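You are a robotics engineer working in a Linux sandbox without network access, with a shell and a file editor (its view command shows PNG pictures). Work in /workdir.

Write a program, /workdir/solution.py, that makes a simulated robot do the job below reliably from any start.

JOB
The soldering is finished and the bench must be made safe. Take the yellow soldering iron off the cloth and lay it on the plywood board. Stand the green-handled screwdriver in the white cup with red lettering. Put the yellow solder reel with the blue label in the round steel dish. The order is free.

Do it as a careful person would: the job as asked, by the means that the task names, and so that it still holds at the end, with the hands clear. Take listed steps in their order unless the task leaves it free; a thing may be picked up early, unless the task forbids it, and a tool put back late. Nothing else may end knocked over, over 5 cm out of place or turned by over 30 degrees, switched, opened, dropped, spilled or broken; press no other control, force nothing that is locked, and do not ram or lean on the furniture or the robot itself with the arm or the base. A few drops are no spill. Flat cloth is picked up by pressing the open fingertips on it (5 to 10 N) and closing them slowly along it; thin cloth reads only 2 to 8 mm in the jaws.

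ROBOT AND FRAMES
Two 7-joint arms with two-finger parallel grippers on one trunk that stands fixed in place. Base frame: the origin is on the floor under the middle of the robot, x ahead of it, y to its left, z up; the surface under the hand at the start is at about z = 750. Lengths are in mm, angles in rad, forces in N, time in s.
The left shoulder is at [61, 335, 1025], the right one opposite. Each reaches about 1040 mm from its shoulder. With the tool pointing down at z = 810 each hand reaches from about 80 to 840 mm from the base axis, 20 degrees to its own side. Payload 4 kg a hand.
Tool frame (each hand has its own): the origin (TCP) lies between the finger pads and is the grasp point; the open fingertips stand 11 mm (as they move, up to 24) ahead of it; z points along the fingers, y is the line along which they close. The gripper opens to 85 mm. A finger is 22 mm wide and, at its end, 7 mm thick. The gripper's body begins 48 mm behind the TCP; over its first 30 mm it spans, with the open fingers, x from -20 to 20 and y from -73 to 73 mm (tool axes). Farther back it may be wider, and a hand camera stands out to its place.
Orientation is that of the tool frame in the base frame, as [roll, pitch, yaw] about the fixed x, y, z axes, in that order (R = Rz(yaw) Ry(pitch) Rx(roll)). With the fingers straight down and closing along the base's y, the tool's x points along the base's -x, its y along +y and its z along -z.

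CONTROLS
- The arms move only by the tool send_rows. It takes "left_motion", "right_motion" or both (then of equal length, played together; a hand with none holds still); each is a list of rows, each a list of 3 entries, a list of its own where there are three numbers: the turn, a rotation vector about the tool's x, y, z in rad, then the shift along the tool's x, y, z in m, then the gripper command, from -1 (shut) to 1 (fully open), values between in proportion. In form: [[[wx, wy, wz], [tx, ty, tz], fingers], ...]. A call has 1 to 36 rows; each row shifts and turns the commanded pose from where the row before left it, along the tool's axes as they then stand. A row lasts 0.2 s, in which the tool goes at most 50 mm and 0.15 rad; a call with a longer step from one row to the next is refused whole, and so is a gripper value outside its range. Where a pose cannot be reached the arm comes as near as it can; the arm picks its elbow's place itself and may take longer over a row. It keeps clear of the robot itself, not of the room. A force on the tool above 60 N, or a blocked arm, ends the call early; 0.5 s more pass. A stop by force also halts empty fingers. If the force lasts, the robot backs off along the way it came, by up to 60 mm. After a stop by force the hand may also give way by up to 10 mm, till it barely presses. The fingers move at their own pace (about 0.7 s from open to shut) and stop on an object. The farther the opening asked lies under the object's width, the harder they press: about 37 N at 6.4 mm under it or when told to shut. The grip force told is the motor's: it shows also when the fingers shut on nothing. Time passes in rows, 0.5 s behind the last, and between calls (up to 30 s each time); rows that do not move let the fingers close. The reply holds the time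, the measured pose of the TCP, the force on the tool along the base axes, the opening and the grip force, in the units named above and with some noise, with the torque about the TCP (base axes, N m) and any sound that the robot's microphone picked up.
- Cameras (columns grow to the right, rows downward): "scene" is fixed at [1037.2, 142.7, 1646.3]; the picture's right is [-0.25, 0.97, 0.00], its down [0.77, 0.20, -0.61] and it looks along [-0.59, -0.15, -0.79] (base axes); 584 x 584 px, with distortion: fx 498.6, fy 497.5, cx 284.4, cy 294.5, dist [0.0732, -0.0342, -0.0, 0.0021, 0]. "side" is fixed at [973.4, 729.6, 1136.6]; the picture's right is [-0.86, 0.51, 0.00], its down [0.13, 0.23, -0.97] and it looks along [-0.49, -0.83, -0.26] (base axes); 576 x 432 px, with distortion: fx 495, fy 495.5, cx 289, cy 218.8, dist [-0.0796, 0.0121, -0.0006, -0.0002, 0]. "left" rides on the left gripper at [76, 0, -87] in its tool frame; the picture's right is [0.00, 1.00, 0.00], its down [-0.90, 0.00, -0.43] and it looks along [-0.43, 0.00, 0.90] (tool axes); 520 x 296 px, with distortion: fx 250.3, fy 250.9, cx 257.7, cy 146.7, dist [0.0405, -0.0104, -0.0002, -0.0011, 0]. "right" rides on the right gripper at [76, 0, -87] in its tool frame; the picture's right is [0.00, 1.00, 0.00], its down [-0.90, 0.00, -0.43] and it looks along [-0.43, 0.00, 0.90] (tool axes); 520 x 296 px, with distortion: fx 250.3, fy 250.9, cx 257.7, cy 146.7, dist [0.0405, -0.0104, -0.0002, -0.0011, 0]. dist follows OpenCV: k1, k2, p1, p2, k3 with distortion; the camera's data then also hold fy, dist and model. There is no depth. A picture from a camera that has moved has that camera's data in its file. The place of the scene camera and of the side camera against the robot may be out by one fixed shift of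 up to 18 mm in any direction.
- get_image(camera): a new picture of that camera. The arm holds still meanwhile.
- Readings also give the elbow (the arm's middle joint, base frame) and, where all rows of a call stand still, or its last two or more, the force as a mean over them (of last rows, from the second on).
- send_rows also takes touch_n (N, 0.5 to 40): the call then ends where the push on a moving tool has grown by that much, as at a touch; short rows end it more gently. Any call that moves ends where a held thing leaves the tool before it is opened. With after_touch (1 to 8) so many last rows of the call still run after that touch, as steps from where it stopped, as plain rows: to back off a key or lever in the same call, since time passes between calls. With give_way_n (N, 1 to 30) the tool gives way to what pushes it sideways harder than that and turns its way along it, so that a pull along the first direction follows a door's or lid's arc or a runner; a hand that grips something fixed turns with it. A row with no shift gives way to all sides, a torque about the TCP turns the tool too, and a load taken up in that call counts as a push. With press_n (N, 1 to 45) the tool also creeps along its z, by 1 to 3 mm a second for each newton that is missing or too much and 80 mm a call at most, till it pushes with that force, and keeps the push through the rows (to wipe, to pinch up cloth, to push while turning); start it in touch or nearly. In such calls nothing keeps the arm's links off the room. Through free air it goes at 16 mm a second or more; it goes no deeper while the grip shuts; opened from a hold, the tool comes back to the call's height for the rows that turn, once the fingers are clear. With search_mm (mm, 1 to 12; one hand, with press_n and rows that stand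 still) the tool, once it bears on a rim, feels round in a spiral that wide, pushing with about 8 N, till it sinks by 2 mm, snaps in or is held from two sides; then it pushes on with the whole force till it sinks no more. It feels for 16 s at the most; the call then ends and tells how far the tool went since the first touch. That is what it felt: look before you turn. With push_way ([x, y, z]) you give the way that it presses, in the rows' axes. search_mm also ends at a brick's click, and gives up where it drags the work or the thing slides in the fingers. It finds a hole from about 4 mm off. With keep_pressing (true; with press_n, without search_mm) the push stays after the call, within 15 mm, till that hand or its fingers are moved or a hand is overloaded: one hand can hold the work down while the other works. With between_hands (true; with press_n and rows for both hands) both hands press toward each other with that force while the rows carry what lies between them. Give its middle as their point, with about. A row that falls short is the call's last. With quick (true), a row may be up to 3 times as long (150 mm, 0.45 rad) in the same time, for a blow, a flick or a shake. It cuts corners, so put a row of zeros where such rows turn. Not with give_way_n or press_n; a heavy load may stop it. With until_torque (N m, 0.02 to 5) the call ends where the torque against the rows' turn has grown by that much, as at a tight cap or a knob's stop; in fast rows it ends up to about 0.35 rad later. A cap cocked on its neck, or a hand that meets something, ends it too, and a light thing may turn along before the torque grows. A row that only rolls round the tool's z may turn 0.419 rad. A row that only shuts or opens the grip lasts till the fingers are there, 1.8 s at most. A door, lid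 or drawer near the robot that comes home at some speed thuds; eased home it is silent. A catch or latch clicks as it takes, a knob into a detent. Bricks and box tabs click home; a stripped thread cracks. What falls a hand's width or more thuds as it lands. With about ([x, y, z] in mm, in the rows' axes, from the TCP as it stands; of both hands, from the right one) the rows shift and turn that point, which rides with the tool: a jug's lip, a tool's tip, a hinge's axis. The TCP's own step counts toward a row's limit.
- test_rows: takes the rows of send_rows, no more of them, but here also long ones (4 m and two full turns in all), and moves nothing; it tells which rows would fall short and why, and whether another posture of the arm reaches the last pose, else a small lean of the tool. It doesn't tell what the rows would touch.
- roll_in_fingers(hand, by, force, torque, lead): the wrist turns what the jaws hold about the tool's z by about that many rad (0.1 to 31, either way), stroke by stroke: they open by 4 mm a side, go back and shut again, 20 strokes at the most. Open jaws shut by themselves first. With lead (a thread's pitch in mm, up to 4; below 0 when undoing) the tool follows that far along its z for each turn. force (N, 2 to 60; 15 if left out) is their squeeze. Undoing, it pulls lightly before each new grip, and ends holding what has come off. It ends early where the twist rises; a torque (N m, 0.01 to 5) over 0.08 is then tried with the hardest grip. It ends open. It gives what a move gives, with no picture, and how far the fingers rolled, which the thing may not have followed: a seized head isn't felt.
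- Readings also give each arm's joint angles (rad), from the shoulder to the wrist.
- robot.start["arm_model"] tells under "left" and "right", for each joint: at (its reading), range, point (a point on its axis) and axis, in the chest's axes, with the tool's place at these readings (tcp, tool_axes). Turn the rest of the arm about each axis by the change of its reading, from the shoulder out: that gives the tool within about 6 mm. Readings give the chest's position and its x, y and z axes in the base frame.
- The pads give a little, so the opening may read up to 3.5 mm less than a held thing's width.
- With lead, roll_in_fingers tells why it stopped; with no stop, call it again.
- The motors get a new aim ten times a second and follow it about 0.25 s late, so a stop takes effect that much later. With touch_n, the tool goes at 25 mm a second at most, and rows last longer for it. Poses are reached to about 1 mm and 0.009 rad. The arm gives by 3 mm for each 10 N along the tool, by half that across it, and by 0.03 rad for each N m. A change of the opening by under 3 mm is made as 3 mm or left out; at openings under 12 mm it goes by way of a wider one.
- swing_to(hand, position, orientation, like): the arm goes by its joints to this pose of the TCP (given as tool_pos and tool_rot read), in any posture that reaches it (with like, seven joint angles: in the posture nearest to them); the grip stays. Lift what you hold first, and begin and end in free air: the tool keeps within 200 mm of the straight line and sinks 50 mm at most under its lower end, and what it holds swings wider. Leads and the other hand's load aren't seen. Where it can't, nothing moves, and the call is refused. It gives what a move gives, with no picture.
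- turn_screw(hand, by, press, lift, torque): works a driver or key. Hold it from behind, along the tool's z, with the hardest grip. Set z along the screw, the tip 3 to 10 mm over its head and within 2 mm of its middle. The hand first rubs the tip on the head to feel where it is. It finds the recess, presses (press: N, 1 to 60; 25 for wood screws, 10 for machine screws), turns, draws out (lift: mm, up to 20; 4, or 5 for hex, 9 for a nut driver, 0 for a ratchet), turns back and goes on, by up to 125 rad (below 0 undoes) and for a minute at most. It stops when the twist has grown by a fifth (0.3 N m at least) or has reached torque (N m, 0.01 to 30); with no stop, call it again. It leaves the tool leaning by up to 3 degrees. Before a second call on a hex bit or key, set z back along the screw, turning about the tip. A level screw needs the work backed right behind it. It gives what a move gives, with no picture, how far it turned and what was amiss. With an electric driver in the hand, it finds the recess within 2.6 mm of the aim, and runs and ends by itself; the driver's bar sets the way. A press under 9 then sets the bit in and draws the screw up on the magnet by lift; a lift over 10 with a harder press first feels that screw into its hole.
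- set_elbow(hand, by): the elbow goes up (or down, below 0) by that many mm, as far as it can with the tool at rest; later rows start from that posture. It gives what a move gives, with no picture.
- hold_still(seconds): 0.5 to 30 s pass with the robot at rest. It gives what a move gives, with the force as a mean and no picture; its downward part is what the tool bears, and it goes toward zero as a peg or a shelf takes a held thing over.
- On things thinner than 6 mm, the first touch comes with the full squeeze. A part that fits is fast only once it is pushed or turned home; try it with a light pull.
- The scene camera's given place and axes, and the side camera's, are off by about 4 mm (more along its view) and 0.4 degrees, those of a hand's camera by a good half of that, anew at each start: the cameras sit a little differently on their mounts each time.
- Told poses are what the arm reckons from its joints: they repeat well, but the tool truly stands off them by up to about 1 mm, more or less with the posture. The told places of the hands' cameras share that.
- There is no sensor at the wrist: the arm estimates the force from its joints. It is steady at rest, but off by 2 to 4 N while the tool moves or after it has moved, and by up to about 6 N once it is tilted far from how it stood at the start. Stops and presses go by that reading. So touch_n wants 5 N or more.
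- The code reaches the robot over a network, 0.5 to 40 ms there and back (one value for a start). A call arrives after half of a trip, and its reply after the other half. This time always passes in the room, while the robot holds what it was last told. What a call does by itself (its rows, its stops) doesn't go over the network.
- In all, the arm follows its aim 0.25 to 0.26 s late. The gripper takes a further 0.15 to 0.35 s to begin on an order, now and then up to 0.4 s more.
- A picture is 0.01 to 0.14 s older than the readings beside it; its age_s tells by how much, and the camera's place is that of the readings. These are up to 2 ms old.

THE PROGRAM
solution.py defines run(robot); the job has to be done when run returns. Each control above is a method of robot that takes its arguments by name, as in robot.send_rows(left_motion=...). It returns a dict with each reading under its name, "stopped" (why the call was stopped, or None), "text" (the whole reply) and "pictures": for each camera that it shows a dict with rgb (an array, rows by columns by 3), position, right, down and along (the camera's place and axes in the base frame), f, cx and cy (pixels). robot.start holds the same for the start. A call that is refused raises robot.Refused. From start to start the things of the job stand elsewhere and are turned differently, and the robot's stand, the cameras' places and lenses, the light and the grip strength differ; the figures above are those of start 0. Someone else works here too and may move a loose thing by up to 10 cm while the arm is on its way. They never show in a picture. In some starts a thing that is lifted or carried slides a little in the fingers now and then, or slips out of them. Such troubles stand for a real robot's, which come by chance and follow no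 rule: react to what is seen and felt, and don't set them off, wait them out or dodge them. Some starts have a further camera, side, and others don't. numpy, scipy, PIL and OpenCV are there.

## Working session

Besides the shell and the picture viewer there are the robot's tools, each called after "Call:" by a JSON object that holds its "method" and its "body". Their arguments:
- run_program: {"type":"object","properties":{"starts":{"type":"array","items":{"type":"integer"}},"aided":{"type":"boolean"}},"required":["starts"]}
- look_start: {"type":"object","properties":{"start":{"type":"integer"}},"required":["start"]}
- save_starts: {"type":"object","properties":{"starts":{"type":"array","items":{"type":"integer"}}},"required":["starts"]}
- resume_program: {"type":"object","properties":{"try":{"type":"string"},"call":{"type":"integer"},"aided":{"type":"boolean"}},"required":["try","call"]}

Start 0 reads:
clock: 0.0
left_tool_pos: [429.6, 163.5, 1139.3]
left_tool_rot: [-3.142, 0.0, -3.14]
left_ft_force: [0.0, 0.0, 0.0]
left_moment: [0.0, 0.0, 0.0]
left_width: 85.3
left_gripper_force: 0.0
left_joint angles: [0.105, 0.248, -0.433, 1.297, 0.103, 1.62, 2.62]
left_elbow: [160.9, 325.1, 1433.0]
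right_tool_pos: [345.9, -147.8, 1169.5]
right_tool_rot: [3.141, 0.0, -3.142]
right_ft_force: [0.0, 0.0, 0.0]
right_moment: [0.0, 0.0, 0.0]
right_width: 85.3
right_gripper_force: 0.0
right_joint angles: [0.515, 0.065, -0.054, 1.396, 0.003, 1.681, 2.574]
right_elbow: [86.0, -321.1, 1445.0]
chest position: [0.1, 0.0, 1024.7]
chest axes: [[1.0, 0.0004, 0.0], [-0.0004, 1.0, 0.0], [0.0, 0.0, 1.0]]
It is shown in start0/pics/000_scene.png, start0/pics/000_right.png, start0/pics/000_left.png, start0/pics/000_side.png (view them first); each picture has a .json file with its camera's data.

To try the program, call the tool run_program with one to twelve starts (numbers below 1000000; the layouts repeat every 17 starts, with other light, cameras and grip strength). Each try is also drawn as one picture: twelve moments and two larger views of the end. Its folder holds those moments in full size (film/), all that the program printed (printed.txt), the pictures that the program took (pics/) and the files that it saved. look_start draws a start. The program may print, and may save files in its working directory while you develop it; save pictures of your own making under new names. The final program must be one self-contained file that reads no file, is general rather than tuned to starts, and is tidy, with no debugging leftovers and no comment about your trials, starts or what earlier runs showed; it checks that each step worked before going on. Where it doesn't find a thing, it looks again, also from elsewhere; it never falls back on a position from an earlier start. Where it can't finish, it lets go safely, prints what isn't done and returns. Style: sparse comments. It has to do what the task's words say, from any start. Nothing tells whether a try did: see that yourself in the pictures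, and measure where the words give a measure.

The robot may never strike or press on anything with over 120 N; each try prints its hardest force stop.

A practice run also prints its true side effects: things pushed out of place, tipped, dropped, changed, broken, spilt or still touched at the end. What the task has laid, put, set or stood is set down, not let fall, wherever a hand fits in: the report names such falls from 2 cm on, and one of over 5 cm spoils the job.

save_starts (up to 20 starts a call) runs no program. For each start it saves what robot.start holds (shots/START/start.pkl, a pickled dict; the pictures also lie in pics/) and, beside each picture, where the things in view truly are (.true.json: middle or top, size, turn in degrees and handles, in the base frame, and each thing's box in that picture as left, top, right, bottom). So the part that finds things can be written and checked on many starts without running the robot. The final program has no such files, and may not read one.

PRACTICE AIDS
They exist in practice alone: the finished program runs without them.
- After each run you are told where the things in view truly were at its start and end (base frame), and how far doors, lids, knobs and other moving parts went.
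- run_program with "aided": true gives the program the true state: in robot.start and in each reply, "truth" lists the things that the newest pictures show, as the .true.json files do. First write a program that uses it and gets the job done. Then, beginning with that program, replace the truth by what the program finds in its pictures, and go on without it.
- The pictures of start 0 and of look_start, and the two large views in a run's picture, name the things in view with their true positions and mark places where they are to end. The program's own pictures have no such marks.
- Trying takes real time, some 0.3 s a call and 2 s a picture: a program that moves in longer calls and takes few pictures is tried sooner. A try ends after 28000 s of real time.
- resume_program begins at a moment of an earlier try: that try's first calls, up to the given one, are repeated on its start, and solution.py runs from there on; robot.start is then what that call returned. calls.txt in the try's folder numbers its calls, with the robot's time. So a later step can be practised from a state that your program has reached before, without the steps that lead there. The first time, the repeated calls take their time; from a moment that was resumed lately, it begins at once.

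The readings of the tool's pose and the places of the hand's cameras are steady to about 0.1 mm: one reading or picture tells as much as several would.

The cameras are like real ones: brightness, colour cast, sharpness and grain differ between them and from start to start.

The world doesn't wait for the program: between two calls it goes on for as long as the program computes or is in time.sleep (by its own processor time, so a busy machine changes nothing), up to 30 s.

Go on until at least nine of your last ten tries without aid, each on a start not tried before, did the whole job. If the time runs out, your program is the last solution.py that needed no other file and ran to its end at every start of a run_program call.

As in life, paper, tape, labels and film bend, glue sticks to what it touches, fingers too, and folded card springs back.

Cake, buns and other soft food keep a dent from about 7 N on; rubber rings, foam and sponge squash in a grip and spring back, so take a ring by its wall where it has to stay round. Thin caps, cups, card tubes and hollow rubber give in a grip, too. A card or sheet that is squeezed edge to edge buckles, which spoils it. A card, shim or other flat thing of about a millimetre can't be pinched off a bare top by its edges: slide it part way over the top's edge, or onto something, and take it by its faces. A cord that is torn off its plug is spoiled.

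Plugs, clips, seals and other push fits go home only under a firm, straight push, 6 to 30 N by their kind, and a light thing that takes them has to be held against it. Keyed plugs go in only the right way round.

```bash
cd /workdir; ls -laR . | head -50; cat start0/pics/*.json; nproc; free -g; python3 -c "import cv2, scipy, numpy, sys; print(cv2.__version__, scipy.__version__, numpy.__version__, sys.version)"
```

```text
.:
total 16
drwxr-xr-x  4 agent agent 4096 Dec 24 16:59 .
drwxr-xr-x 22 root  root  4096 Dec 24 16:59 ..
drwxr-xr-x  2 agent agent 4096 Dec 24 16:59 pics
drwxr-xr-x  3 agent agent 4096 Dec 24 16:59 start0

./pics:
total 8
drwxr-xr-x 2 agent agent 4096 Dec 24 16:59 .
drwxr-xr-x 4 agent agent 4096 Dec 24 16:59 ..

./start0:
total 12
drwxr-xr-x 3 agent agent 4096 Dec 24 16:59 .
drwxr-xr-x 4 agent agent 4096 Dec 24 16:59 ..
drwxr-xr-x 2 agent agent 4096 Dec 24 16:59 pics

./start0/pics:
total 1640
drwxr-xr-x 2 agent agent   4096 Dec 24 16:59 .
drwxr-xr-x 3 agent agent   4096 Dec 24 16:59 ..
-rw-r--r-- 1 agent agent    269 Jan  1  1970 000_left.json
-rw-r--r-- 1 agent agent 298574 Jan  1  1970 000_left.png
-rw-r--r-- 1 agent agent    274 Jan  1  1970 000_right.json
-rw-r--r-- 1 agent agent 297581 Jan  1  1970 000_right.png
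-rw-r--r-- 1 agent agent    273 Jan  1  1970 000_scene.json
-rw-r--r-- 1 agent agent 670559 Jan  1  1970 000_scene.png
-rw-r--r-- 1 agent agent    276 Jan  1  1970 000_side.json
-rw-r--r-- 1 agent agent 383404 Jan  1  1970 000_side.png
{"position": [353.9, 164.4, 1227.2], "right": [-0.0013, 1.0, 0.0003], "down": [0.9028, 0.0011, 0.43], "along": [0.43, 0.0009, -0.9028], "f": 250.3, "cx": 257.7, "cy": 146.7, "fy": 250.9, "dist": [0.0405, -0.0104, -0.0002, -0.0011, 0], "model": "radial", "age_s": 0.043}{"position": [271.0, -147.7, 1254.9], "right": [-0.0004, 1.0, -0.0006], "down": [0.9029, 0.0006, 0.4299], "along": [0.43, -0.0003, -0.9029], "f": 250.3, "cx": 257.7, "cy": 146.7, "fy": 250.9, "dist": [0.0405, -0.0104, -0.0002, -0.0011, 0], "model": "radial", "age_s": 0.037}{"position": [1037.2, 142.7, 1646.3], "right": [-0.2479, 0.9688, 0.0], "down": [0.7679, 0.1965, -0.6097], "along": [-0.5907, -0.1512, -0.7926], "f": 498.6, "cx": 284.4, "cy": 294.5, "fy": 497.5, "dist": [0.0732, -0.0342, -0.0, 0.0021, 0], "model": "radial", "age_s": 0.065}{"position": [973.4, 729.6, 1136.6], "right": [-0.8618, 0.5073, 0.0], "down": [0.1326, 0.2253, -0.9652], "along": [-0.4896, -0.8318, -0.2614], "f": 495.0, "cx": 289.0, "cy": 218.8, "fy": 495.5, "dist": [-0.0796, 0.0121, -0.0006, -0.0002, 0], "model": "radial", "age_s": 0.087}2
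               total        used        free      shared  buff/cache   available
Mem:               3           0           3           0           0           3
Swap:              0           0           0
4.12.0 1.16.1 2.3.5 3.13.15 (main, Aug  5 2026, 12:25:43) [GCC 15.3.0]
```

View /workdir/start0/pics/000_scene.png

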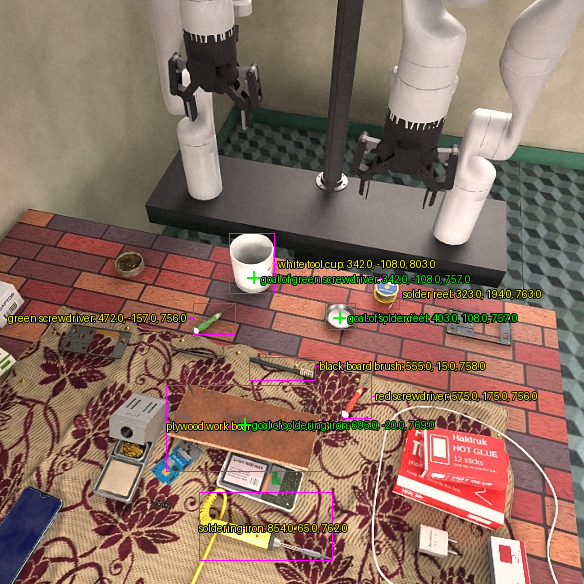

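View /workdir/start0/pics/000_right.png

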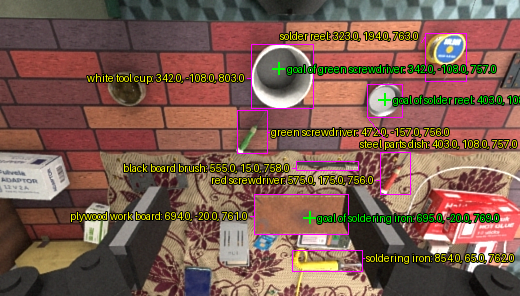

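View /workdir/start0/pics/000_left.png

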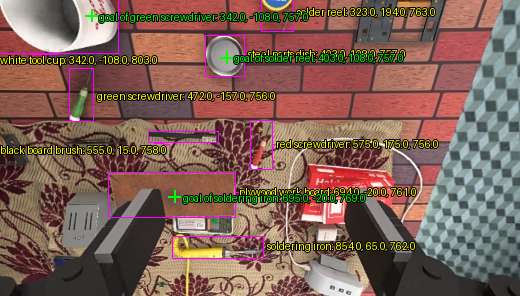

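View /workdir/start0/pics/000_side.png

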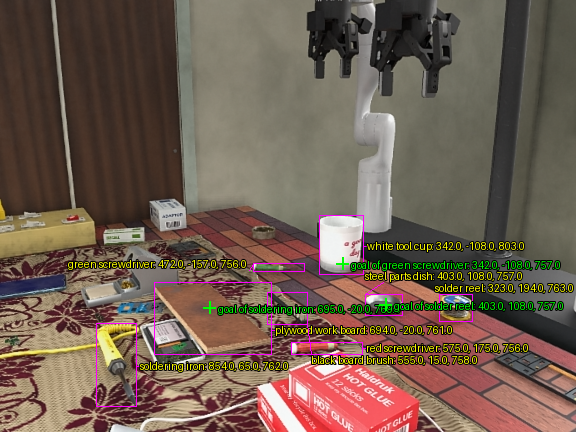

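Call:
{"method": "save_starts", "body": {"starts": [0,1,2,3,4,5,6,7,8,9,10,11,12,13,14,15,16]}}

```text
shots/0: start.pkl, pics/000_scene.true.json, pics/000_right.true.json, pics/000_left.true.json, pics/000_side.true.json
shots/1: start.pkl, pics/000_scene.true.json, pics/000_right.true.json, pics/000_left.true.json, pics/000_side.true.json
shots/2: start.pkl, pics/000_scene.true.json, pics/000_right.true.json, pics/000_left.true.json, pics/000_side.true.json
shots/3: start.pkl, pics/000_scene.true.json, pics/000_right.true.json, pics/000_left.true.json, pics/000_side.true.json
shots/4: start.pkl, pics/000_scene.true.json, pics/000_right.true.json, pics/000_left.true.json, pics/000_side.true.json
shots/5: start.pkl, pics/000_scene.true.json, pics/000_right.true.json, pics/000_left.true.json, pics/000_side.true.json
shots/6: start.pkl, pics/000_scene.true.json, pics/000_right.true.json, pics/000_left.true.json, pics/000_side.true.json
shots/7: start.pkl, pics/000_scene.true.json, pics/000_right.true.json, pics/000_left.true.json, pics/000_side.true.json
shots/8: start.pkl, pics/000_scene.true.json, pics/000_right.true.json, pics/000_left.true.json, pics/000_side.true.json
shots/9: start.pkl, pics/000_scene.true.json, pics/000_right.true.json, pics/000_left.true.json, pics/000_side.true.json
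shots/10: start.pkl, pics/000_scene.true.json, pics/000_right.true.json, pics/000_left.true.json, pics/000_side.true.json
shots/11: start.pkl, pics/000_scene.true.json, pics/000_right.true.json, pics/000_left.true.json, pics/000_side.true.json
shots/12: start.pkl, pics/000_scene.true.json, pics/000_right.true.json, pics/000_left.true.json, pics/000_side.true.json
shots/13: start.pkl, pics/000_scene.true.json, pics/000_right.true.json, pics/000_left.true.json, pics/000_side.true.json
shots/14: start.pkl, pics/000_scene.true.json, pics/000_right.true.json, pics/000_left.true.json, pics/000_side.true.json
shots/15: start.pkl, pics/000_scene.true.json, pics/000_right.true.json, pics/000_left.true.json, pics/000_side.true.json
shots/16: start.pkl, pics/000_scene.true.json, pics/000_right.true.json, pics/000_left.true.json, pics/000_side.true.json
```

```bash
cd /workdir; ls -R shots/0 shots/1; cat shots/0/pics/000_scene.true.json; echo; python3 -c "
import pickle
s=pickle.load(open('shots/0/start.pkl','rb'))
for k,v in s.items():
    if k=='pictures':
        for c,p in v.items(): print(c,{a:(b if a!='rgb' else b.shape) for a,b in p.items()})
    else: print(k,repr(v))
"
```

```text
shots/0:
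pics
start.pkl

shots/0/pics:
000_left.json
000_left.png
000_left.true.json
000_right.json
000_right.png
000_right.true.json
000_scene.json
000_scene.png
000_scene.true.json
000_side.json
000_side.png
000_side.true.json

shots/1:
pics
start.pkl

shots/1/pics:
000_left.json
000_left.png
000_left.true.json
000_right.json
000_right.png
000_right.true.json
000_scene.json
000_scene.png
000_scene.true.json
000_side.json
000_side.png
000_side.true.json
{"time_s": 0.0, "things": [{"name": "soldering iron", "centre": [854.0, 65.0, 762.0], "size": [228.0, 62.0, 24.0], "yaw": 90.0, "tilt": 1, "foot_top_z": [748.0, 777.0], "box": [199, 492, 332, 560]}, {"name": "plywood work board", "centre": [694.0, -20.0, 761.0], "size": [266.0, 108.0, 9.0], "yaw": 90.0, "tilt": 7, "foot_top_z": [750.0, 772.0], "box": [166, 385, 321, 471]}, {"name": "green screwdriver", "centre": [472.0, -157.0, 756.0], "size": [112.0, 16.0, 16.0], "yaw": 148.0, "tilt": 2, "foot_top_z": [746.0, 766.0], "box": [193, 303, 235, 334]}, {"name": "white tool cup", "centre": [342.0, -108.0, 803.0], "size": [96.0, 94.0, 105.0], "yaw": 13.0, "tilt": 0, "foot_top_z": [750.0, 855.0], "box": [229, 233, 274, 293]}, {"name": "solder reel", "centre": [323.0, 194.0, 763.0], "size": [52.0, 82.0, 26.0], "yaw": 86.0, "tilt": 0, "foot_top_z": [750.0, 776.0], "box": [373, 278, 399, 309]}, {"name": "steel parts dish", "centre": [403.0, 108.0, 757.0], "size": [66.0, 64.0, 14.0], "yaw": -59.0, "tilt": 0, "foot_top_z": [750.0, 764.0], "box": [325, 303, 355, 329]}, {"name": "red screwdriver", "centre": [575.0, 175.0, 756.0], "size": [112.0, 16.0, 16.0], "yaw": 160.0, "tilt": 9, "foot_top_z": [745.0, 767.0], "box": [341, 373, 371, 418]}, {"name": "black board brush", "centre": [555.0, 15.0, 758.0], "size": [140.0, 12.0, 16.0], "yaw": 87.0,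 "tilt": 0, "foot_top_z": [750.0, 766.0], "box": [249, 357, 315, 380]}]}
stopped None
text 'clock: 0.0\nleft_tool_pos: [429.6, 163.5, 1139.3]\nleft_tool_rot: [-3.142, 0.0, -3.14]\nleft_ft_force: [0.0, 0.0, 0.0]\nleft_moment: [0.0, 0.0, 0.0]\nleft_width: 85.3\nleft_gripper_force: 0.0\nleft_joint angles: [0.105, 0.248, -0.433, 1.297, 0.103, 1.62, 2.62]\nleft_elbow: [160.9, 325.1, 1433.0]\nright_tool_pos: [345.9, -147.8, 1169.5]\nright_tool_rot: [3.141, 0.0, -3.142]\nright_ft_force: [0.0, 0.0, 0.0]\nright_moment: [0.0, 0.0, 0.0]\nright_width: 85.3\nright_gripper_force: 0.0\nright_joint angles: [0.515, 0.065, -0.054, 1.396, 0.003, 1.681, 2.574]\nright_elbow: [86.0, -321.1, 1445.0]\nchest position: [0.1, 0.0, 1024.7]\nchest axes: [[1.0, 0.0004, 0.0], [-0.0004, 1.0, 0.0], [0.0, 0.0, 1.0]]'
clock 0.0
left_tool_pos [429.6, 163.5, 1139.3]
left_tool_rot [-3.142, 0.0, -3.14]
left_ft_force [0.0, 0.0, 0.0]
left_moment [0.0, 0.0, 0.0]
left_width 85.3
left_gripper_force 0.0
left_joint angles [0.105, 0.248, -0.433, 1.297, 0.103, 1.62, 2.62]
left_elbow [160.9, 325.1, 1433.0]
right_tool_pos [345.9, -147.8, 1169.5]
right_tool_rot [3.141, 0.0, -3.142]
right_ft_force [0.0, 0.0, 0.0]
right_moment [0.0, 0.0, 0.0]
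right_width 85.3
right_gripper_force 0.0
right_joint angles [0.515, 0.065, -0.054, 1.396, 0.003, 1.681, 2.574]
right_elbow [86.0, -321.1, 1445.0]
chest position [0.1, 0.0, 1024.7]
chest axes [[1.0, 0.0004, 0.0], [-0.0004, 1.0, 0.0], [0.0, 0.0, 1.0]]
scene {'position': array([1037.2,  142.7, 1646.3]), 'right': array([-0.2479,  0.9688,  0.    ]), 'down': array([ 0.7679,  0.1965, -0.6097]), 'along': array([-0.5907, -0.1512, -0.7926]), 'f': 498.6, 'cx': 284.4, 'cy': 294.5, 'fy': 497.5, 'dist': array([ 0.0732, -0.0342, -0.    ,  0.0021,  0.    ]), 'model': 'radial', 'age_s': 0.065, 'rgb': (584, 584, 3)}
right {'position': array([ 271. , -147.7, 1254.9]), 'right': array([-4.e-04,  1.e+00, -6.e-04]), 'down': array([9.029e-01, 6.000e-04, 4.299e-01]), 'along': array([ 4.300e-01, -3.000e-04, -9.029e-01]), 'f': 250.3, 'cx': 257.7, 'cy': 146.7, 'fy': 250.9, 'dist': array([ 0.0405, -0.0104, -0.0002, -0.0011,  0.    ]), 'model': 'radial', 'age_s': 0.037, 'rgb': (296, 520, 3)}
left {'position': array([ 353.9,  164.4, 1227.2]), 'right': array([-1.3e-03,  1.0e+00,  3.0e-04]), 'down': array([0.9028, 0.0011, 0.43  ]), 'along': array([ 4.300e-01,  9.000e-04, -9.028e-01]), 'f': 250.3, 'cx': 257.7, 'cy': 146.7, 'fy': 250.9, 'dist': array([ 0.0405, -0.0104, -0.0002, -0.0011,  0.    ]), 'model': 'radial', 'age_s': 0.043, 'rgb': (296, 520, 3)}
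side {'position': array([ 973.4,  729.6, 1136.6]), 'right': array([-0.8618,  0.5073,  0.    ]), 'down': array([ 0.1326,  0.2253, -0.9652]), 'along': array([-0.4896, -0.8318, -0.2614]), 'f': 495.0, 'cx': 289.0, 'cy': 218.8, 'fy': 495.5, 'dist': array([-0.0796,  0.0121, -0.0006, -0.0002,  0.    ]), 'model': 'radial', 'age_s': 0.087, 'rgb': (432, 576, 3)}
arm_model {'left': {'at': [0.10455, 0.24853, -0.43302, 1.29661, 0.10367, 1.61914, 2.61974], 'range': [[-3.05433, 3.05433], [-2.19911, 2.19911], [-3.05433, 3.05433], [0.03491, 2.53073], [-3.05433, 3.05433], [-2.04204, 2.04204], [-3.05433, 3.05433]], 'point': [[60.0, 330.0, -128.4], [60.6, 335.3, 0.0], [112.7, 336.3, 203.9], [161.0, 325.4, 408.5], [338.4, 216.3, 419.1], [430.0, 163.5, 424.1], [429.9, 163.4, 256.7]], 'axis': [[0.0, 0.0, -1.0], [0.1044, 0.9945, 0.0], [0.2446, -0.0257, 0.9693], [0.4993, 0.8603, -0.1032], [0.8664, -0.4971, 0.0476], [0.4977, 0.8674, 0.0001], [-0.0006, 0.0004, -1.0]], 'slides': [False, False, False, False, False, False, False], 'tcp': [429.8, 163.5, 114.6], 'tool_axes': [[-1.0, -0.0009, 0.0006], [-0.0009, 1.0, 0.0004], [-0.0006, 0.0004, -1.0]]}, 'right': {'at': [0.51452, 0.0651, -0.05358, 1.39644, 0.00367, 1.68093, 2.57419], 'range': [[-3.05433, 3.05433], [-2.19911, 2.19911], [-3.05433, 3.05433], [0.03491, 2.53073], [-3.05433, 3.05433], [-2.04204, 2.04204], [-3.05433, 3.05433]], 'point': [[60.0, -330.0, -128.4], [62.6, -334.7, 0.0], [77.7, -333.5, 209.9], [86.2, -321.4, 419.9], [257.5, -204.6, 442.6], [346.2, -147.8, 454.2], [346.0, -147.8, 286.7]], 'axis': [[0.0, 0.0, 1.0], [-0.4922, 0.8705, 0.0], [-0.0567, -0.0321, -0.9979], [-0.538, 0.8429, 0.0035], [-0.8381, -0.5345, -0.109], [-0.5377, 0.8432, -0.0002], [0.0006, 0.0007, 1.0]], 'slides': [False, False, False, False, False, False, False], 'tcp':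 [345.9, -147.9, 144.7], 'tool_axes': [[-1.0, -0.0002, 0.0006], [-0.0002, 1.0, -0.0007], [-0.0006, -0.0007, -1.0]]}}
```

```bash
cd /workdir; mkdir -p dev viz; cat > dev/list.py <<'E'
import pickle,json,glob,sys
import numpy as np
for n in range(17):
    s=pickle.load(open(f'shots/{n}/start.pkl','rb'))
    th={}
    for f in glob.glob(f'shots/{n}/pics/*.true.json'):
        for t in json.load(open(f))['things']: th[t['name']]=t
    print('---',n,list(s['pictures']),s['left_tool_pos'],s['right_tool_pos'],s['chest position'],s['pictures']['scene']['position'],s['pictures']['scene']['rgb'].shape, s['pictures']['left']['f'])
    for k in sorted(th):
        t=th[k]; print('   ',k,t['centre'],t['size'],t['yaw'],t['tilt'],t['foot_top_z'],{a:b for a,b in t.items() if a not in('name','centre','size','yaw','tilt','foot_top_z','box')})
E
python3 dev/list.py
python3 - <<'E'
from PIL import Image
import numpy as np
for g in range(0,17,6):
    ims=[Image.open(f'/workdir/shots/{n}/pics/000_scene.png').convert('RGB') for n in range(g,min(g+6,17))]
    W=Image.new('RGB',(584*3,584*2))
    for i,im in enumerate(ims): W.paste(im,((i%3)*584,(i//3)*584))
    W.save(f'/workdir/viz/scenes{g}.png')
E
```

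```text
--- 0 ['scene', 'right', 'left', 'side'] [429.6, 163.5, 1139.3] [345.9, -147.8, 1169.5] [0.1, 0.0, 1024.7] [1037.2  142.7 1646.3] (584, 584, 3) 250.3
    black board brush [555.0, 15.0, 758.0] [140.0, 12.0, 16.0] 87.0 0 [750.0, 766.0] {}
    green screwdriver [472.0, -157.0, 756.0] [112.0, 16.0, 16.0] 148.0 2 [746.0, 766.0] {}
    plywood work board [694.0, -20.0, 761.0] [266.0, 108.0, 9.0] 90.0 7 [750.0, 772.0] {}
    red screwdriver [575.0, 175.0, 756.0] [112.0, 16.0, 16.0] 160.0 9 [745.0, 767.0] {}
    solder reel [323.0, 194.0, 763.0] [52.0, 82.0, 26.0] 86.0 0 [750.0, 776.0] {}
    soldering iron [854.0, 65.0, 762.0] [228.0, 62.0, 24.0] 90.0 1 [748.0, 777.0] {}
    steel parts dish [403.0, 108.0, 757.0] [66.0, 64.0, 14.0] -59.0 0 [750.0, 764.0] {}
    white tool cup [342.0, -108.0, 803.0] [96.0, 94.0, 105.0] 13.0 0 [750.0, 855.0] {}
--- 1 ['scene', 'right', 'left', 'side'] [446.4, 310.5, 1094.9] [450.2, -91.8, 1123.1] [0.1, 0.0, 1024.9] [ 985.5  -47.9 1656.7] (584, 584, 3) 250.3
    black board brush [505.0, 65.0, 758.0] [140.0, 12.0, 16.0] 87.0 0 [750.0, 766.0] {}
    dark phone mid-frame [300.0, 450.0, 753.0] [132.0, 66.0, 6.0] 90.0 0 [750.0, 755.0] {}
    green screwdriver [232.0, 4.0, 756.0] [112.0, 16.0, 16.0] -103.0 9 [745.0, 767.0] {}
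    iron stand [733.0, -153.0, 792.0] [68.0, 178.0, 85.0] 90.0 0 [750.0, 835.0] {}
    plywood work board [644.0, 30.0, 761.0] [266.0, 108.0, 9.0] 90.0 7 [750.0, 772.0] {}
    red glue box [625.0, 410.0, 810.0] [130.0, 75.0, 36.0] 95.0 0 [792.0, 828.0] {}
    red screwdriver [525.0, 225.0, 756.0] [112.0, 16.0, 16.0] 160.0 9 [745.0, 767.0] {}
    red tool kit box [640.0, 402.0, 771.0] [170.0, 120.0, 42.0] 84.0 0 [750.0, 792.0] {}
    solder reel [447.0, 337.0, 763.0] [52.0, 82.0, 26.0] 11.0 0 [750.0, 776.0] {}
    soldering iron [804.0, 115.0, 762.0] [228.0, 62.0, 24.0] 90.0 1 [748.0, 777.0] {}
    steel parts dish [392.0, 195.0, 757.0] [66.0, 64.0, 14.0] 95.0 0 [750.0, 764.0] {}
    steel tweezers [514.0, -110.0, 754.0] [120.0, 6.0, 9.0] 93.0 0 [750.0, 759.0] {}Traceback (most recent call last):
  File "/workdir/dev/list.py", line 10, in <module>
    t=th[k]; print('   ',k,t['centre'],t['size'],t['yaw'],t['tilt'],t['foot_top_z'],{a:b for a,b in t.items() if a not in('name','centre','size','yaw','tilt','foot_top_z','box')})
                                       ~^^^^^^^^
KeyError: 'size'
```

```bash
cd /workdir; cat > dev/list.py <<'E'
import pickle,json,glob,sys
import numpy as np
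for n in range(17):
    s=pickle.load(open(f'shots/{n}/start.pkl','rb'))
    th={}
    for f in glob.glob(f'shots/{n}/pics/*.true.json'):
        for t in json.load(open(f))['things']: th[t['name']]=t
    print('---',n,list(s['pictures']),s['left_tool_pos'],s['right_tool_pos'],s['chest position'],s['pictures']['scene']['position'],s['pictures']['scene']['rgb'].shape, s['pictures']['left']['f'])
    for k in ['soldering iron','plywood work board','green screwdriver','white tool cup','solder reel','steel parts dish']:
        t=th.pop(k,None)
        if t: print('   ',k,*[b for a,b in t.items() if a not in('name','box')])
        else: print('    MISSING',k)
    print('    others:',[(k,t.get('centre',t)) for k,t in th.items()] if n<4 else list(th))
E
python3 dev/list.py
```

```text
--- 0 ['scene', 'right', 'left', 'side'] [429.6, 163.5, 1139.3] [345.9, -147.8, 1169.5] [0.1, 0.0, 1024.7] [1037.2  142.7 1646.3] (584, 584, 3) 250.3
    soldering iron [854.0, 65.0, 762.0] [228.0, 62.0, 24.0] 90.0 1 [748.0, 777.0]
    plywood work board [694.0, -20.0, 761.0] [266.0, 108.0, 9.0] 90.0 7 [750.0, 772.0]
    green screwdriver [472.0, -157.0, 756.0] [112.0, 16.0, 16.0] 148.0 2 [746.0, 766.0]
    white tool cup [342.0, -108.0, 803.0] [96.0, 94.0, 105.0] 13.0 0 [750.0, 855.0]
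    solder reel [323.0, 194.0, 763.0] [52.0, 82.0, 26.0] 86.0 0 [750.0, 776.0]
    steel parts dish [403.0, 108.0, 757.0] [66.0, 64.0, 14.0] -59.0 0 [750.0, 764.0]
    others: [('red screwdriver', [575.0, 175.0, 756.0]), ('black board brush', [555.0, 15.0, 758.0])]
--- 1 ['scene', 'right', 'left', 'side'] [446.4, 310.5, 1094.9] [450.2, -91.8, 1123.1] [0.1, 0.0, 1024.9] [ 985.5  -47.9 1656.7] (584, 584, 3) 250.3
    soldering iron [804.0, 115.0, 762.0] [228.0, 62.0, 24.0] 90.0 1 [748.0, 777.0]
    plywood work board [644.0, 30.0, 761.0] [266.0, 108.0, 9.0] 90.0 7 [750.0, 772.0]
    green screwdriver [232.0, 4.0, 756.0] [112.0, 16.0, 16.0] -103.0 9 [745.0, 767.0]
    white tool cup [344.0, -154.0, 803.0] [96.0, 94.0, 105.0] -129.0 0 [750.0, 855.0]
    solder reel [447.0, 337.0, 763.0] [52.0, 82.0, 26.0] 11.0 0 [750.0, 776.0]
    steel parts dish [392.0, 195.0, 757.0] [66.0, 64.0, 14.0] 95.0 0 [750.0, 764.0]
    others: [('red glue box', [625.0, 410.0, 810.0]), ('red screwdriver', [525.0, 225.0, 756.0]), ('steel tweezers', [514.0, -110.0, 754.0]), ('tweezers leg', [520.0, -120.0, 754.0]), ('red tool kit box', [640.0, 402.0, 771.0]), ('dark phone mid-frame', [300.0, 450.0, 753.0]), ('black board brush', [505.0, 65.0, 758.0]), ('white usb cable', [674.0, 440.0, 754.0]), ('iron stand', [733.0, -153.0, 792.0])]
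--- 2 ['scene', 'right', 'left', 'side'] [473.8, 266.8, 1074.1] [451.0, -91.9, 1110.5] [-0.0, -0.1, 1024.8] [1396.2 -368.1 1703.3] (584, 584, 3) 250.3
    soldering iron [804.0, 165.0, 762.0] [228.0, 62.0, 24.0] 90.0 1 [748.0, 777.0]
    plywood work board [644.0, 80.0, 761.0] [266.0, 108.0, 9.0] 90.0 7 [750.0, 772.0]
    green screwdriver [278.0, 48.0, 756.0] [112.0, 16.0, 16.0] -45.0 2 [746.0, 766.0]
    white tool cup [425.0, -322.0, 803.0] [96.0, 94.0, 105.0] -2.0 0 [750.0, 855.0]
    solder reel [422.0, 406.0, 763.0] [52.0, 82.0, 26.0] -179.0 0 [750.0, 776.0]
    steel parts dish [405.0, 160.0, 757.0] [66.0, 64.0, 14.0] -11.0 0 [750.0, 764.0]
    others: [('red screwdriver', [525.0, 275.0, 756.0]), ('black board brush', [505.0, 115.0, 758.0]), ('red glue box', [625.0, 460.0, 810.0]), ('steel tweezers', [514.0, -60.0, 754.0]), ('tweezers leg', [520.0, -70.0, 754.0]), ('red tool kit box', [640.0, 452.0, 771.0]), ('small green sensor board', [722.0, 161.0, 757.0]), ('pale phone mid-frame', [540.0, -280.0, 753.0]), ('flux tin', [330.0, -300.0, 760.0]), ('opened white phone', [728.0, 134.0, 753.0])]
--- 3 ['scene', 'right', 'left', 'side'] [409.2, 209.3, 1150.7] [443.8, -119.4, 1118.2] [0.0, 0.1, 1024.9] [ 970.2  534.4 1518.9] (584, 584, 3) 250.3
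    soldering iron [804.0, 115.0, 762.0] [228.0, 62.0, 24.0] 90.0 1 [748.0, 777.0]
    plywood work board [644.0, 30.0, 761.0] [266.0, 108.0, 9.0] 90.0 7 [750.0, 772.0]
    green screwdriver [345.0, -63.0, 756.0] [112.0, 16.0, 16.0] 73.0 2 [746.0, 766.0]
    white tool cup [263.0, -218.0, 803.0] [96.0, 94.0, 105.0] -72.0 0 [750.0, 855.0]
    solder reel [275.0, 245.0, 763.0] [52.0, 82.0, 26.0] 59.0 0 [750.0, 776.0]
    steel parts dish [374.0, 136.0, 757.0] [66.0, 64.0, 14.0] 62.0 0 [750.0, 764.0]
    others: [('steel tweezers', [514.0, -110.0, 754.0]), ('tweezers leg', [520.0, -120.0, 754.0]), ('red screwdriver', [525.0, 225.0, 756.0]), ('black board brush', [505.0, 65.0, 758.0]), ('pale phone mid-frame', [540.0, -330.0, 753.0]), ('flux tin', [330.0, -350.0, 760.0]), ('iron stand', [733.0, -153.0, 792.0])]
--- 4 ['scene', 'right', 'left', 'side'] [415.4, 196.8, 1082.6] [346.8, -145.7, 1170.9] [-0.1, 0.1, 1024.8] [1247.3  417.1 1820.5] (584, 584, 3) 250.3
    soldering iron [804.0, 115.0, 762.0] [228.0, 62.0, 24.0] 90.0 1 [748.0, 777.0]
    plywood work board [644.0, 30.0, 761.0] [266.0, 108.0, 9.0] 90.0 7 [750.0, 772.0]
    green screwdriver [355.0, -27.0, 756.0] [112.0, 16.0, 16.0] 97.0 9 [745.0, 767.0]
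    white tool cup [335.0, -177.0, 803.0] [96.0, 94.0, 105.0] -102.0 0 [750.0, 855.0]
    solder reel [260.0, 195.0, 763.0] [52.0, 82.0, 26.0] 7.0 0 [750.0, 776.0]
    steel parts dish [446.0, -84.0, 757.0] [66.0, 64.0, 14.0] -72.0 0 [750.0, 764.0]
    others: ['red screwdriver', 'black board brush', 'red glue box', 'dark phone mid-frame', 'red tool kit box', 'steel tweezers']
--- 5 ['scene', 'right', 'left', 'side'] [417.8, 347.8, 1119.0] [375.2, -28.5, 1082.7] [-0.1, -0.0, 1024.8] [ 949.8  564.5 1652.6] (584, 584, 3) 250.3
    soldering iron [804.0, 165.0, 762.0] [228.0, 62.0, 24.0] 90.0 1 [748.0, 777.0]
    plywood work board [644.0, 80.0, 761.0] [266.0, 108.0, 9.0] 90.0 7 [750.0, 772.0]
    green screwdriver [344.0, 174.0, 756.0] [112.0, 16.0, 16.0] 106.0 2 [746.0, 766.0]
    white tool cup [272.0, -30.0, 803.0] [96.0, 94.0, 105.0] 117.0 0 [750.0, 855.0]
    solder reel [283.0, 293.0, 763.0] [52.0, 82.0, 26.0] 34.0 0 [750.0, 776.0]
    steel parts dish [394.0, 393.0, 757.0] [66.0, 64.0, 14.0] -32.0 0 [750.0, 764.0]
    others: ['steel tweezers', 'tweezers leg', 'black board brush', 'red glue box', 'red screwdriver', 'dark phone mid-frame', 'red tool kit box', 'flux tin']
--- 6 ['scene', 'right', 'left', 'side'] [471.1, 271.4, 1079.3] [365.7, -88.9, 1140.1] [-0.2, 0.1, 1024.9] [ 891.1  395.2 1666.4] (584, 584, 3) 250.3
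    soldering iron [804.0, 115.0, 762.0] [228.0, 62.0, 24.0] 90.0 1 [748.0, 777.0]
    plywood work board [644.0, 30.0, 761.0] [266.0, 108.0, 9.0] 90.0 7 [750.0, 772.0]
    green screwdriver [372.0, 158.0, 756.0] [112.0, 16.0, 16.0] 175.0 2 [746.0, 766.0]
    white tool cup [293.0, -241.0, 803.0] [96.0, 94.0, 105.0] -104.0 0 [750.0, 855.0]
    solder reel [271.0, 94.0, 763.0] [52.0, 82.0, 26.0] -86.0 0 [750.0, 776.0]
    steel parts dish [390.0, 34.0, 757.0] [66.0, 64.0, 14.0] 70.0 0 [750.0, 764.0]
    others: ['red screwdriver', 'red glue box', 'red tool kit box', 'black board brush', 'dark phone mid-frame', 'steel tweezers', 'tweezers leg', 'white usb cable', 'white charger', 'small green sensor board']
--- 7 ['scene', 'right', 'left', 'side'] [346.0, 146.5, 1166.2] [447.5, -110.0, 1116.5] [-0.1, -0.1, 1024.8] [1062.3  343.2 1525.1] (584, 584, 3) 250.3
    soldering iron [804.0, 115.0, 762.0] [228.0, 62.0, 24.0] 90.0 1 [748.0, 777.0]
    plywood work board [644.0, 30.0, 761.0] [266.0, 108.0, 9.0] 90.0 7 [750.0, 772.0]
    green screwdriver [283.0, -217.0, 756.0] [112.0, 16.0, 16.0] -150.0 2 [746.0, 766.0]
    white tool cup [391.0, -113.0, 803.0] [96.0, 94.0, 105.0] 90.0 0 [750.0, 855.0]
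    solder reel [372.0, 243.0, 763.0] [52.0, 82.0, 26.0] -126.0 0 [750.0, 776.0]
    steel parts dish [355.0, 141.0, 757.0] [66.0, 64.0, 14.0] -172.0 0 [750.0, 764.0]
    others: ['steel tweezers', 'tweezers leg', 'black board brush', 'pale phone mid-frame', 'iron stand', 'flux tin']
--- 8 ['scene', 'right', 'left', 'side'] [381.6, 255.1, 1129.4] [360.4, -106.4, 1152.3] [0.2, -0.2, 1024.6] [1221.4  -60.4 1418.4] (584, 584, 3) 250.3
    soldering iron [804.0, 115.0, 762.0] [228.0, 62.0, 24.0] 90.0 1 [748.0, 777.0]
    plywood work board [644.0, 30.0, 761.0] [266.0, 108.0, 9.0] 90.0 7 [750.0, 772.0]
    green screwdriver [272.0, 56.0, 756.0] [112.0, 16.0, 16.0] 145.0 2 [746.0, 766.0]
    white tool cup [329.0, -115.0, 803.0] [96.0, 94.0, 105.0] -41.0 0 [750.0, 855.0]
    solder reel [406.0, 405.0, 763.0] [52.0, 82.0, 26.0] 176.0 0 [750.0, 776.0]
    steel parts dish [373.0, 13.0, 757.0] [66.0, 64.0, 14.0] -81.0 0 [750.0, 764.0]
    others: ['red screwdriver', 'steel tweezers', 'tweezers leg', 'dark phone mid-frame', 'red glue box', 'black board brush']
--- 9 ['scene', 'right', 'left', 'side'] [444.4, 313.2, 1106.8] [446.6, -109.0, 1114.2] [0.0, -0.1, 1024.9] [ 850.1  595.3 1602. ] (584, 584, 3) 250.3
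    soldering iron [804.0, 165.0, 762.0] [228.0, 62.0, 24.0] 90.0 1 [748.0, 777.0]
    plywood work board [644.0, 80.0, 761.0] [266.0, 108.0, 9.0] 90.0 7 [750.0, 772.0]
    green screwdriver [442.0, -166.0, 756.0] [112.0, 16.0, 16.0] -117.0 2 [746.0, 766.0]
    white tool cup [276.0, -88.0, 803.0] [96.0, 94.0, 105.0] 52.0 0 [750.0, 855.0]
    solder reel [396.0, 338.0, 763.0] [52.0, 82.0, 26.0] 176.0 0 [750.0, 776.0]
    steel parts dish [333.0, 184.0, 757.0] [66.0, 64.0, 14.0] -86.0 0 [750.0, 764.0]
    others: ['red screwdriver', 'steel tweezers', 'tweezers leg', 'red glue box', 'black board brush', 'red tool kit box', 'pale phone mid-frame', 'flux tin', 'dark phone mid-frame', 'iron stand']
--- 10 ['scene', 'right', 'left', 'side'] [424.5, 177.2, 1121.8] [428.2, -167.4, 1098.3] [0.1, 0.1, 1024.8] [1232.9  -24.4 1472. ] (584, 584, 3) 250.3
    soldering iron [854.0, 115.0, 762.0] [228.0, 62.0, 24.0] 90.0 1 [748.0, 777.0]
    plywood work board [694.0, 30.0, 761.0] [266.0, 108.0, 9.0] 90.0 7 [750.0, 772.0]
    green screwdriver [334.0, 21.0, 756.0] [112.0, 16.0, 16.0] 117.0 9 [745.0, 767.0]
    white tool cup [427.0, -227.0, 803.0] [96.0, 94.0, 105.0] -30.0 0 [750.0, 855.0]
    solder reel [343.0, 141.0, 763.0] [52.0, 82.0, 26.0] -117.0 0 [750.0, 776.0]
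    steel parts dish [398.0, -90.0, 757.0] [66.0, 64.0, 14.0] 105.0 0 [750.0, 764.0]
    others: ['steel tweezers', 'tweezers leg', 'flux tin', 'black board brush', 'red screwdriver', 'pale phone mid-frame']
--- 11 ['scene', 'right', 'left', 'side'] [481.1, 251.6, 1084.8] [422.2, -182.4, 1068.2] [-0.0, -0.1, 1024.8] [ 979.4  196.9 1636. ] (584, 584, 3) 250.3
    soldering iron [804.0, 115.0, 762.0] [228.0, 62.0, 24.0] 90.0 1 [748.0, 777.0]
    plywood work board [644.0, 30.0, 761.0] [266.0, 108.0, 9.0] 90.0 7 [750.0, 772.0]
    green screwdriver [373.0, 50.0, 756.0] [112.0, 16.0, 16.0] -88.0 2 [746.0, 766.0]
    white tool cup [336.0, -185.0, 803.0] [96.0, 94.0, 105.0] -101.0 0 [750.0, 855.0]
    solder reel [253.0, 119.0, 763.0] [52.0, 82.0, 26.0] 20.0 0 [750.0, 776.0]
    steel parts dish [280.0, -65.0, 757.0] [66.0, 64.0, 14.0] 48.0 0 [750.0, 764.0]
    others: ['steel tweezers', 'tweezers leg', 'red screwdriver', 'red glue box', 'flux tin', 'pale phone mid-frame', 'black board brush', 'red tool kit box', 'iron stand', 'dark phone mid-frame']
--- 12 ['scene', 'right', 'left', 'side'] [376.0, 264.6, 1128.3] [443.5, -121.4, 1077.8] [-0.1, 0.2, 1024.8] [ 930.5  750.6 1408.9] (584, 584, 3) 250.3
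    soldering iron [804.0, 165.0, 762.0] [228.0, 62.0, 24.0] 90.0 1 [748.0, 777.0]
    plywood work board [644.0, 80.0, 761.0] [266.0, 108.0, 9.0] 90.0 7 [750.0, 772.0]
    green screwdriver [456.0, -134.0, 756.0] [112.0, 16.0, 16.0] 70.0 2 [746.0, 766.0]
    white tool cup [310.0, -101.0, 803.0] [96.0, 94.0, 105.0] -117.0 0 [750.0, 855.0]
    solder reel [249.0, 176.0, 763.0] [52.0, 82.0, 26.0] 138.0 0 [750.0, 776.0]
    steel parts dish [429.0, 361.0, 757.0] [66.0, 64.0, 14.0] 131.0 0 [750.0, 764.0]
    others: ['steel tweezers', 'tweezers leg', 'pale phone mid-frame', 'flux tin', 'red screwdriver', 'iron stand', 'black board brush', 'brass wool', 'dark phone mid-frame', 'red glue box']
--- 13 ['scene', 'right', 'left', 'side'] [402.7, 480.5, 1112.0] [376.0, 13.6, 1067.5] [-0.0, 0.2, 1024.9] [1215.5   12.1 1528.4] (584, 584, 3) 250.3
    soldering iron [804.0, 165.0, 762.0] [228.0, 62.0, 24.0] 90.0 1 [748.0, 777.0]
    plywood work board [644.0, 80.0, 761.0] [266.0, 108.0, 9.0] 90.0 7 [750.0, 772.0]
    green screwdriver [255.0, 131.0, 756.0] [112.0, 16.0, 16.0] 124.0 2 [746.0, 766.0]
    white tool cup [259.0, -21.0, 803.0] [96.0, 94.0, 105.0] -117.0 0 [750.0, 855.0]
    solder reel [448.0, 517.0, 763.0] [52.0, 82.0, 26.0] 168.0 0 [750.0, 776.0]
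    steel parts dish [291.0, 307.0, 757.0] [66.0, 64.0, 14.0] -24.0 0 [750.0, 764.0]
    others: ['steel tweezers', 'tweezers leg', 'black board brush', 'dark phone mid-frame', 'red glue box', 'red tool kit box', 'red screwdriver', 'flux tin', 'white usb cable']
--- 14 ['scene', 'right', 'left', 'side'] [487.4, 239.8, 1066.8] [355.3, -122.0, 1160.1] [-0.0, 0.1, 1024.6] [1131.9 -432.5 1901.1] (584, 584, 3) 250.3
    soldering iron [804.0, 115.0, 762.0] [228.0, 62.0, 24.0] 90.0 1 [748.0, 777.0]
    plywood work board [644.0, 30.0, 761.0] [266.0, 108.0, 9.0] 90.0 7 [750.0, 772.0]
    green screwdriver [442.0, -189.0, 756.0] [112.0, 16.0, 16.0] -83.0 2 [746.0, 766.0]
    white tool cup [263.0, -123.0, 803.0] [96.0, 94.0, 105.0] 94.0 0 [750.0, 855.0]
    solder reel [279.0, 174.0, 763.0] [52.0, 82.0, 26.0] 160.0 0 [750.0, 776.0]
    steel parts dish [413.0, 225.0, 757.0] [66.0, 64.0, 14.0] -103.0 0 [750.0, 764.0]
    others: ['red screwdriver', 'red glue box', 'black board brush', 'red tool kit box', 'small green sensor board', 'white usb cable', 'dark phone mid-frame', 'opened white phone', 'white charger', 'phone battery']
--- 15 ['scene', 'right', 'left', 'side'] [484.0, 247.3, 1067.4] [429.9, -163.0, 1099.8] [0.1, -0.1, 1024.8] [ 861.2  614.4 1470.5] (584, 584, 3) 250.3
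    soldering iron [854.0, 65.0, 762.0] [228.0, 62.0, 24.0] 90.0 1 [748.0, 777.0]
    plywood work board [694.0, -20.0, 761.0] [266.0, 108.0, 9.0] 90.0 7 [750.0, 772.0]
    green screwdriver [455.0, -15.0, 756.0] [112.0, 16.0, 16.0] -164.0 9 [745.0, 767.0]
    white tool cup [427.0, -279.0, 803.0] [96.0, 94.0, 105.0] 139.0 0 [750.0, 855.0]
    solder reel [463.0, 101.0, 763.0] [52.0, 82.0, 26.0] 14.0 0 [750.0, 776.0]
    steel parts dish [308.0, 208.0, 757.0] [66.0, 64.0, 14.0] -111.0 0 [750.0, 764.0]
    others: ['red glue box', 'red screwdriver', 'steel tweezers', 'tweezers leg', 'dark phone mid-frame', 'red tool kit box', 'black board brush', 'white usb cable', 'flux tin', 'pale phone mid-frame']
--- 16 ['scene', 'right', 'left', 'side'] [392.2, 239.5, 1146.9] [372.0, -55.2, 1144.0] [0.0, 0.2, 1024.8] [1050.1 -107.7 1580.1] (584, 584, 3) 250.3
    soldering iron [804.0, 115.0, 762.0] [228.0, 62.0, 24.0] 90.0 1 [748.0, 777.0]
    plywood work board [644.0, 30.0, 761.0] [266.0, 108.0, 9.0] 90.0 7 [750.0, 772.0]
    green screwdriver [266.0, 25.0, 756.0] [112.0, 16.0, 16.0] -37.0 2 [746.0, 766.0]
    white tool cup [403.0, -89.0, 803.0] [96.0, 94.0, 105.0] -35.0 0 [750.0, 855.0]
    solder reel [362.0, 309.0, 763.0] [52.0, 82.0, 26.0] 133.0 0 [750.0, 776.0]
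    steel parts dish [398.0, 182.0, 757.0] [66.0, 64.0, 14.0] 5.0 0 [750.0, 764.0]
    others: ['steel tweezers', 'red screwdriver', 'tweezers leg', 'black board brush', 'red glue box']
```

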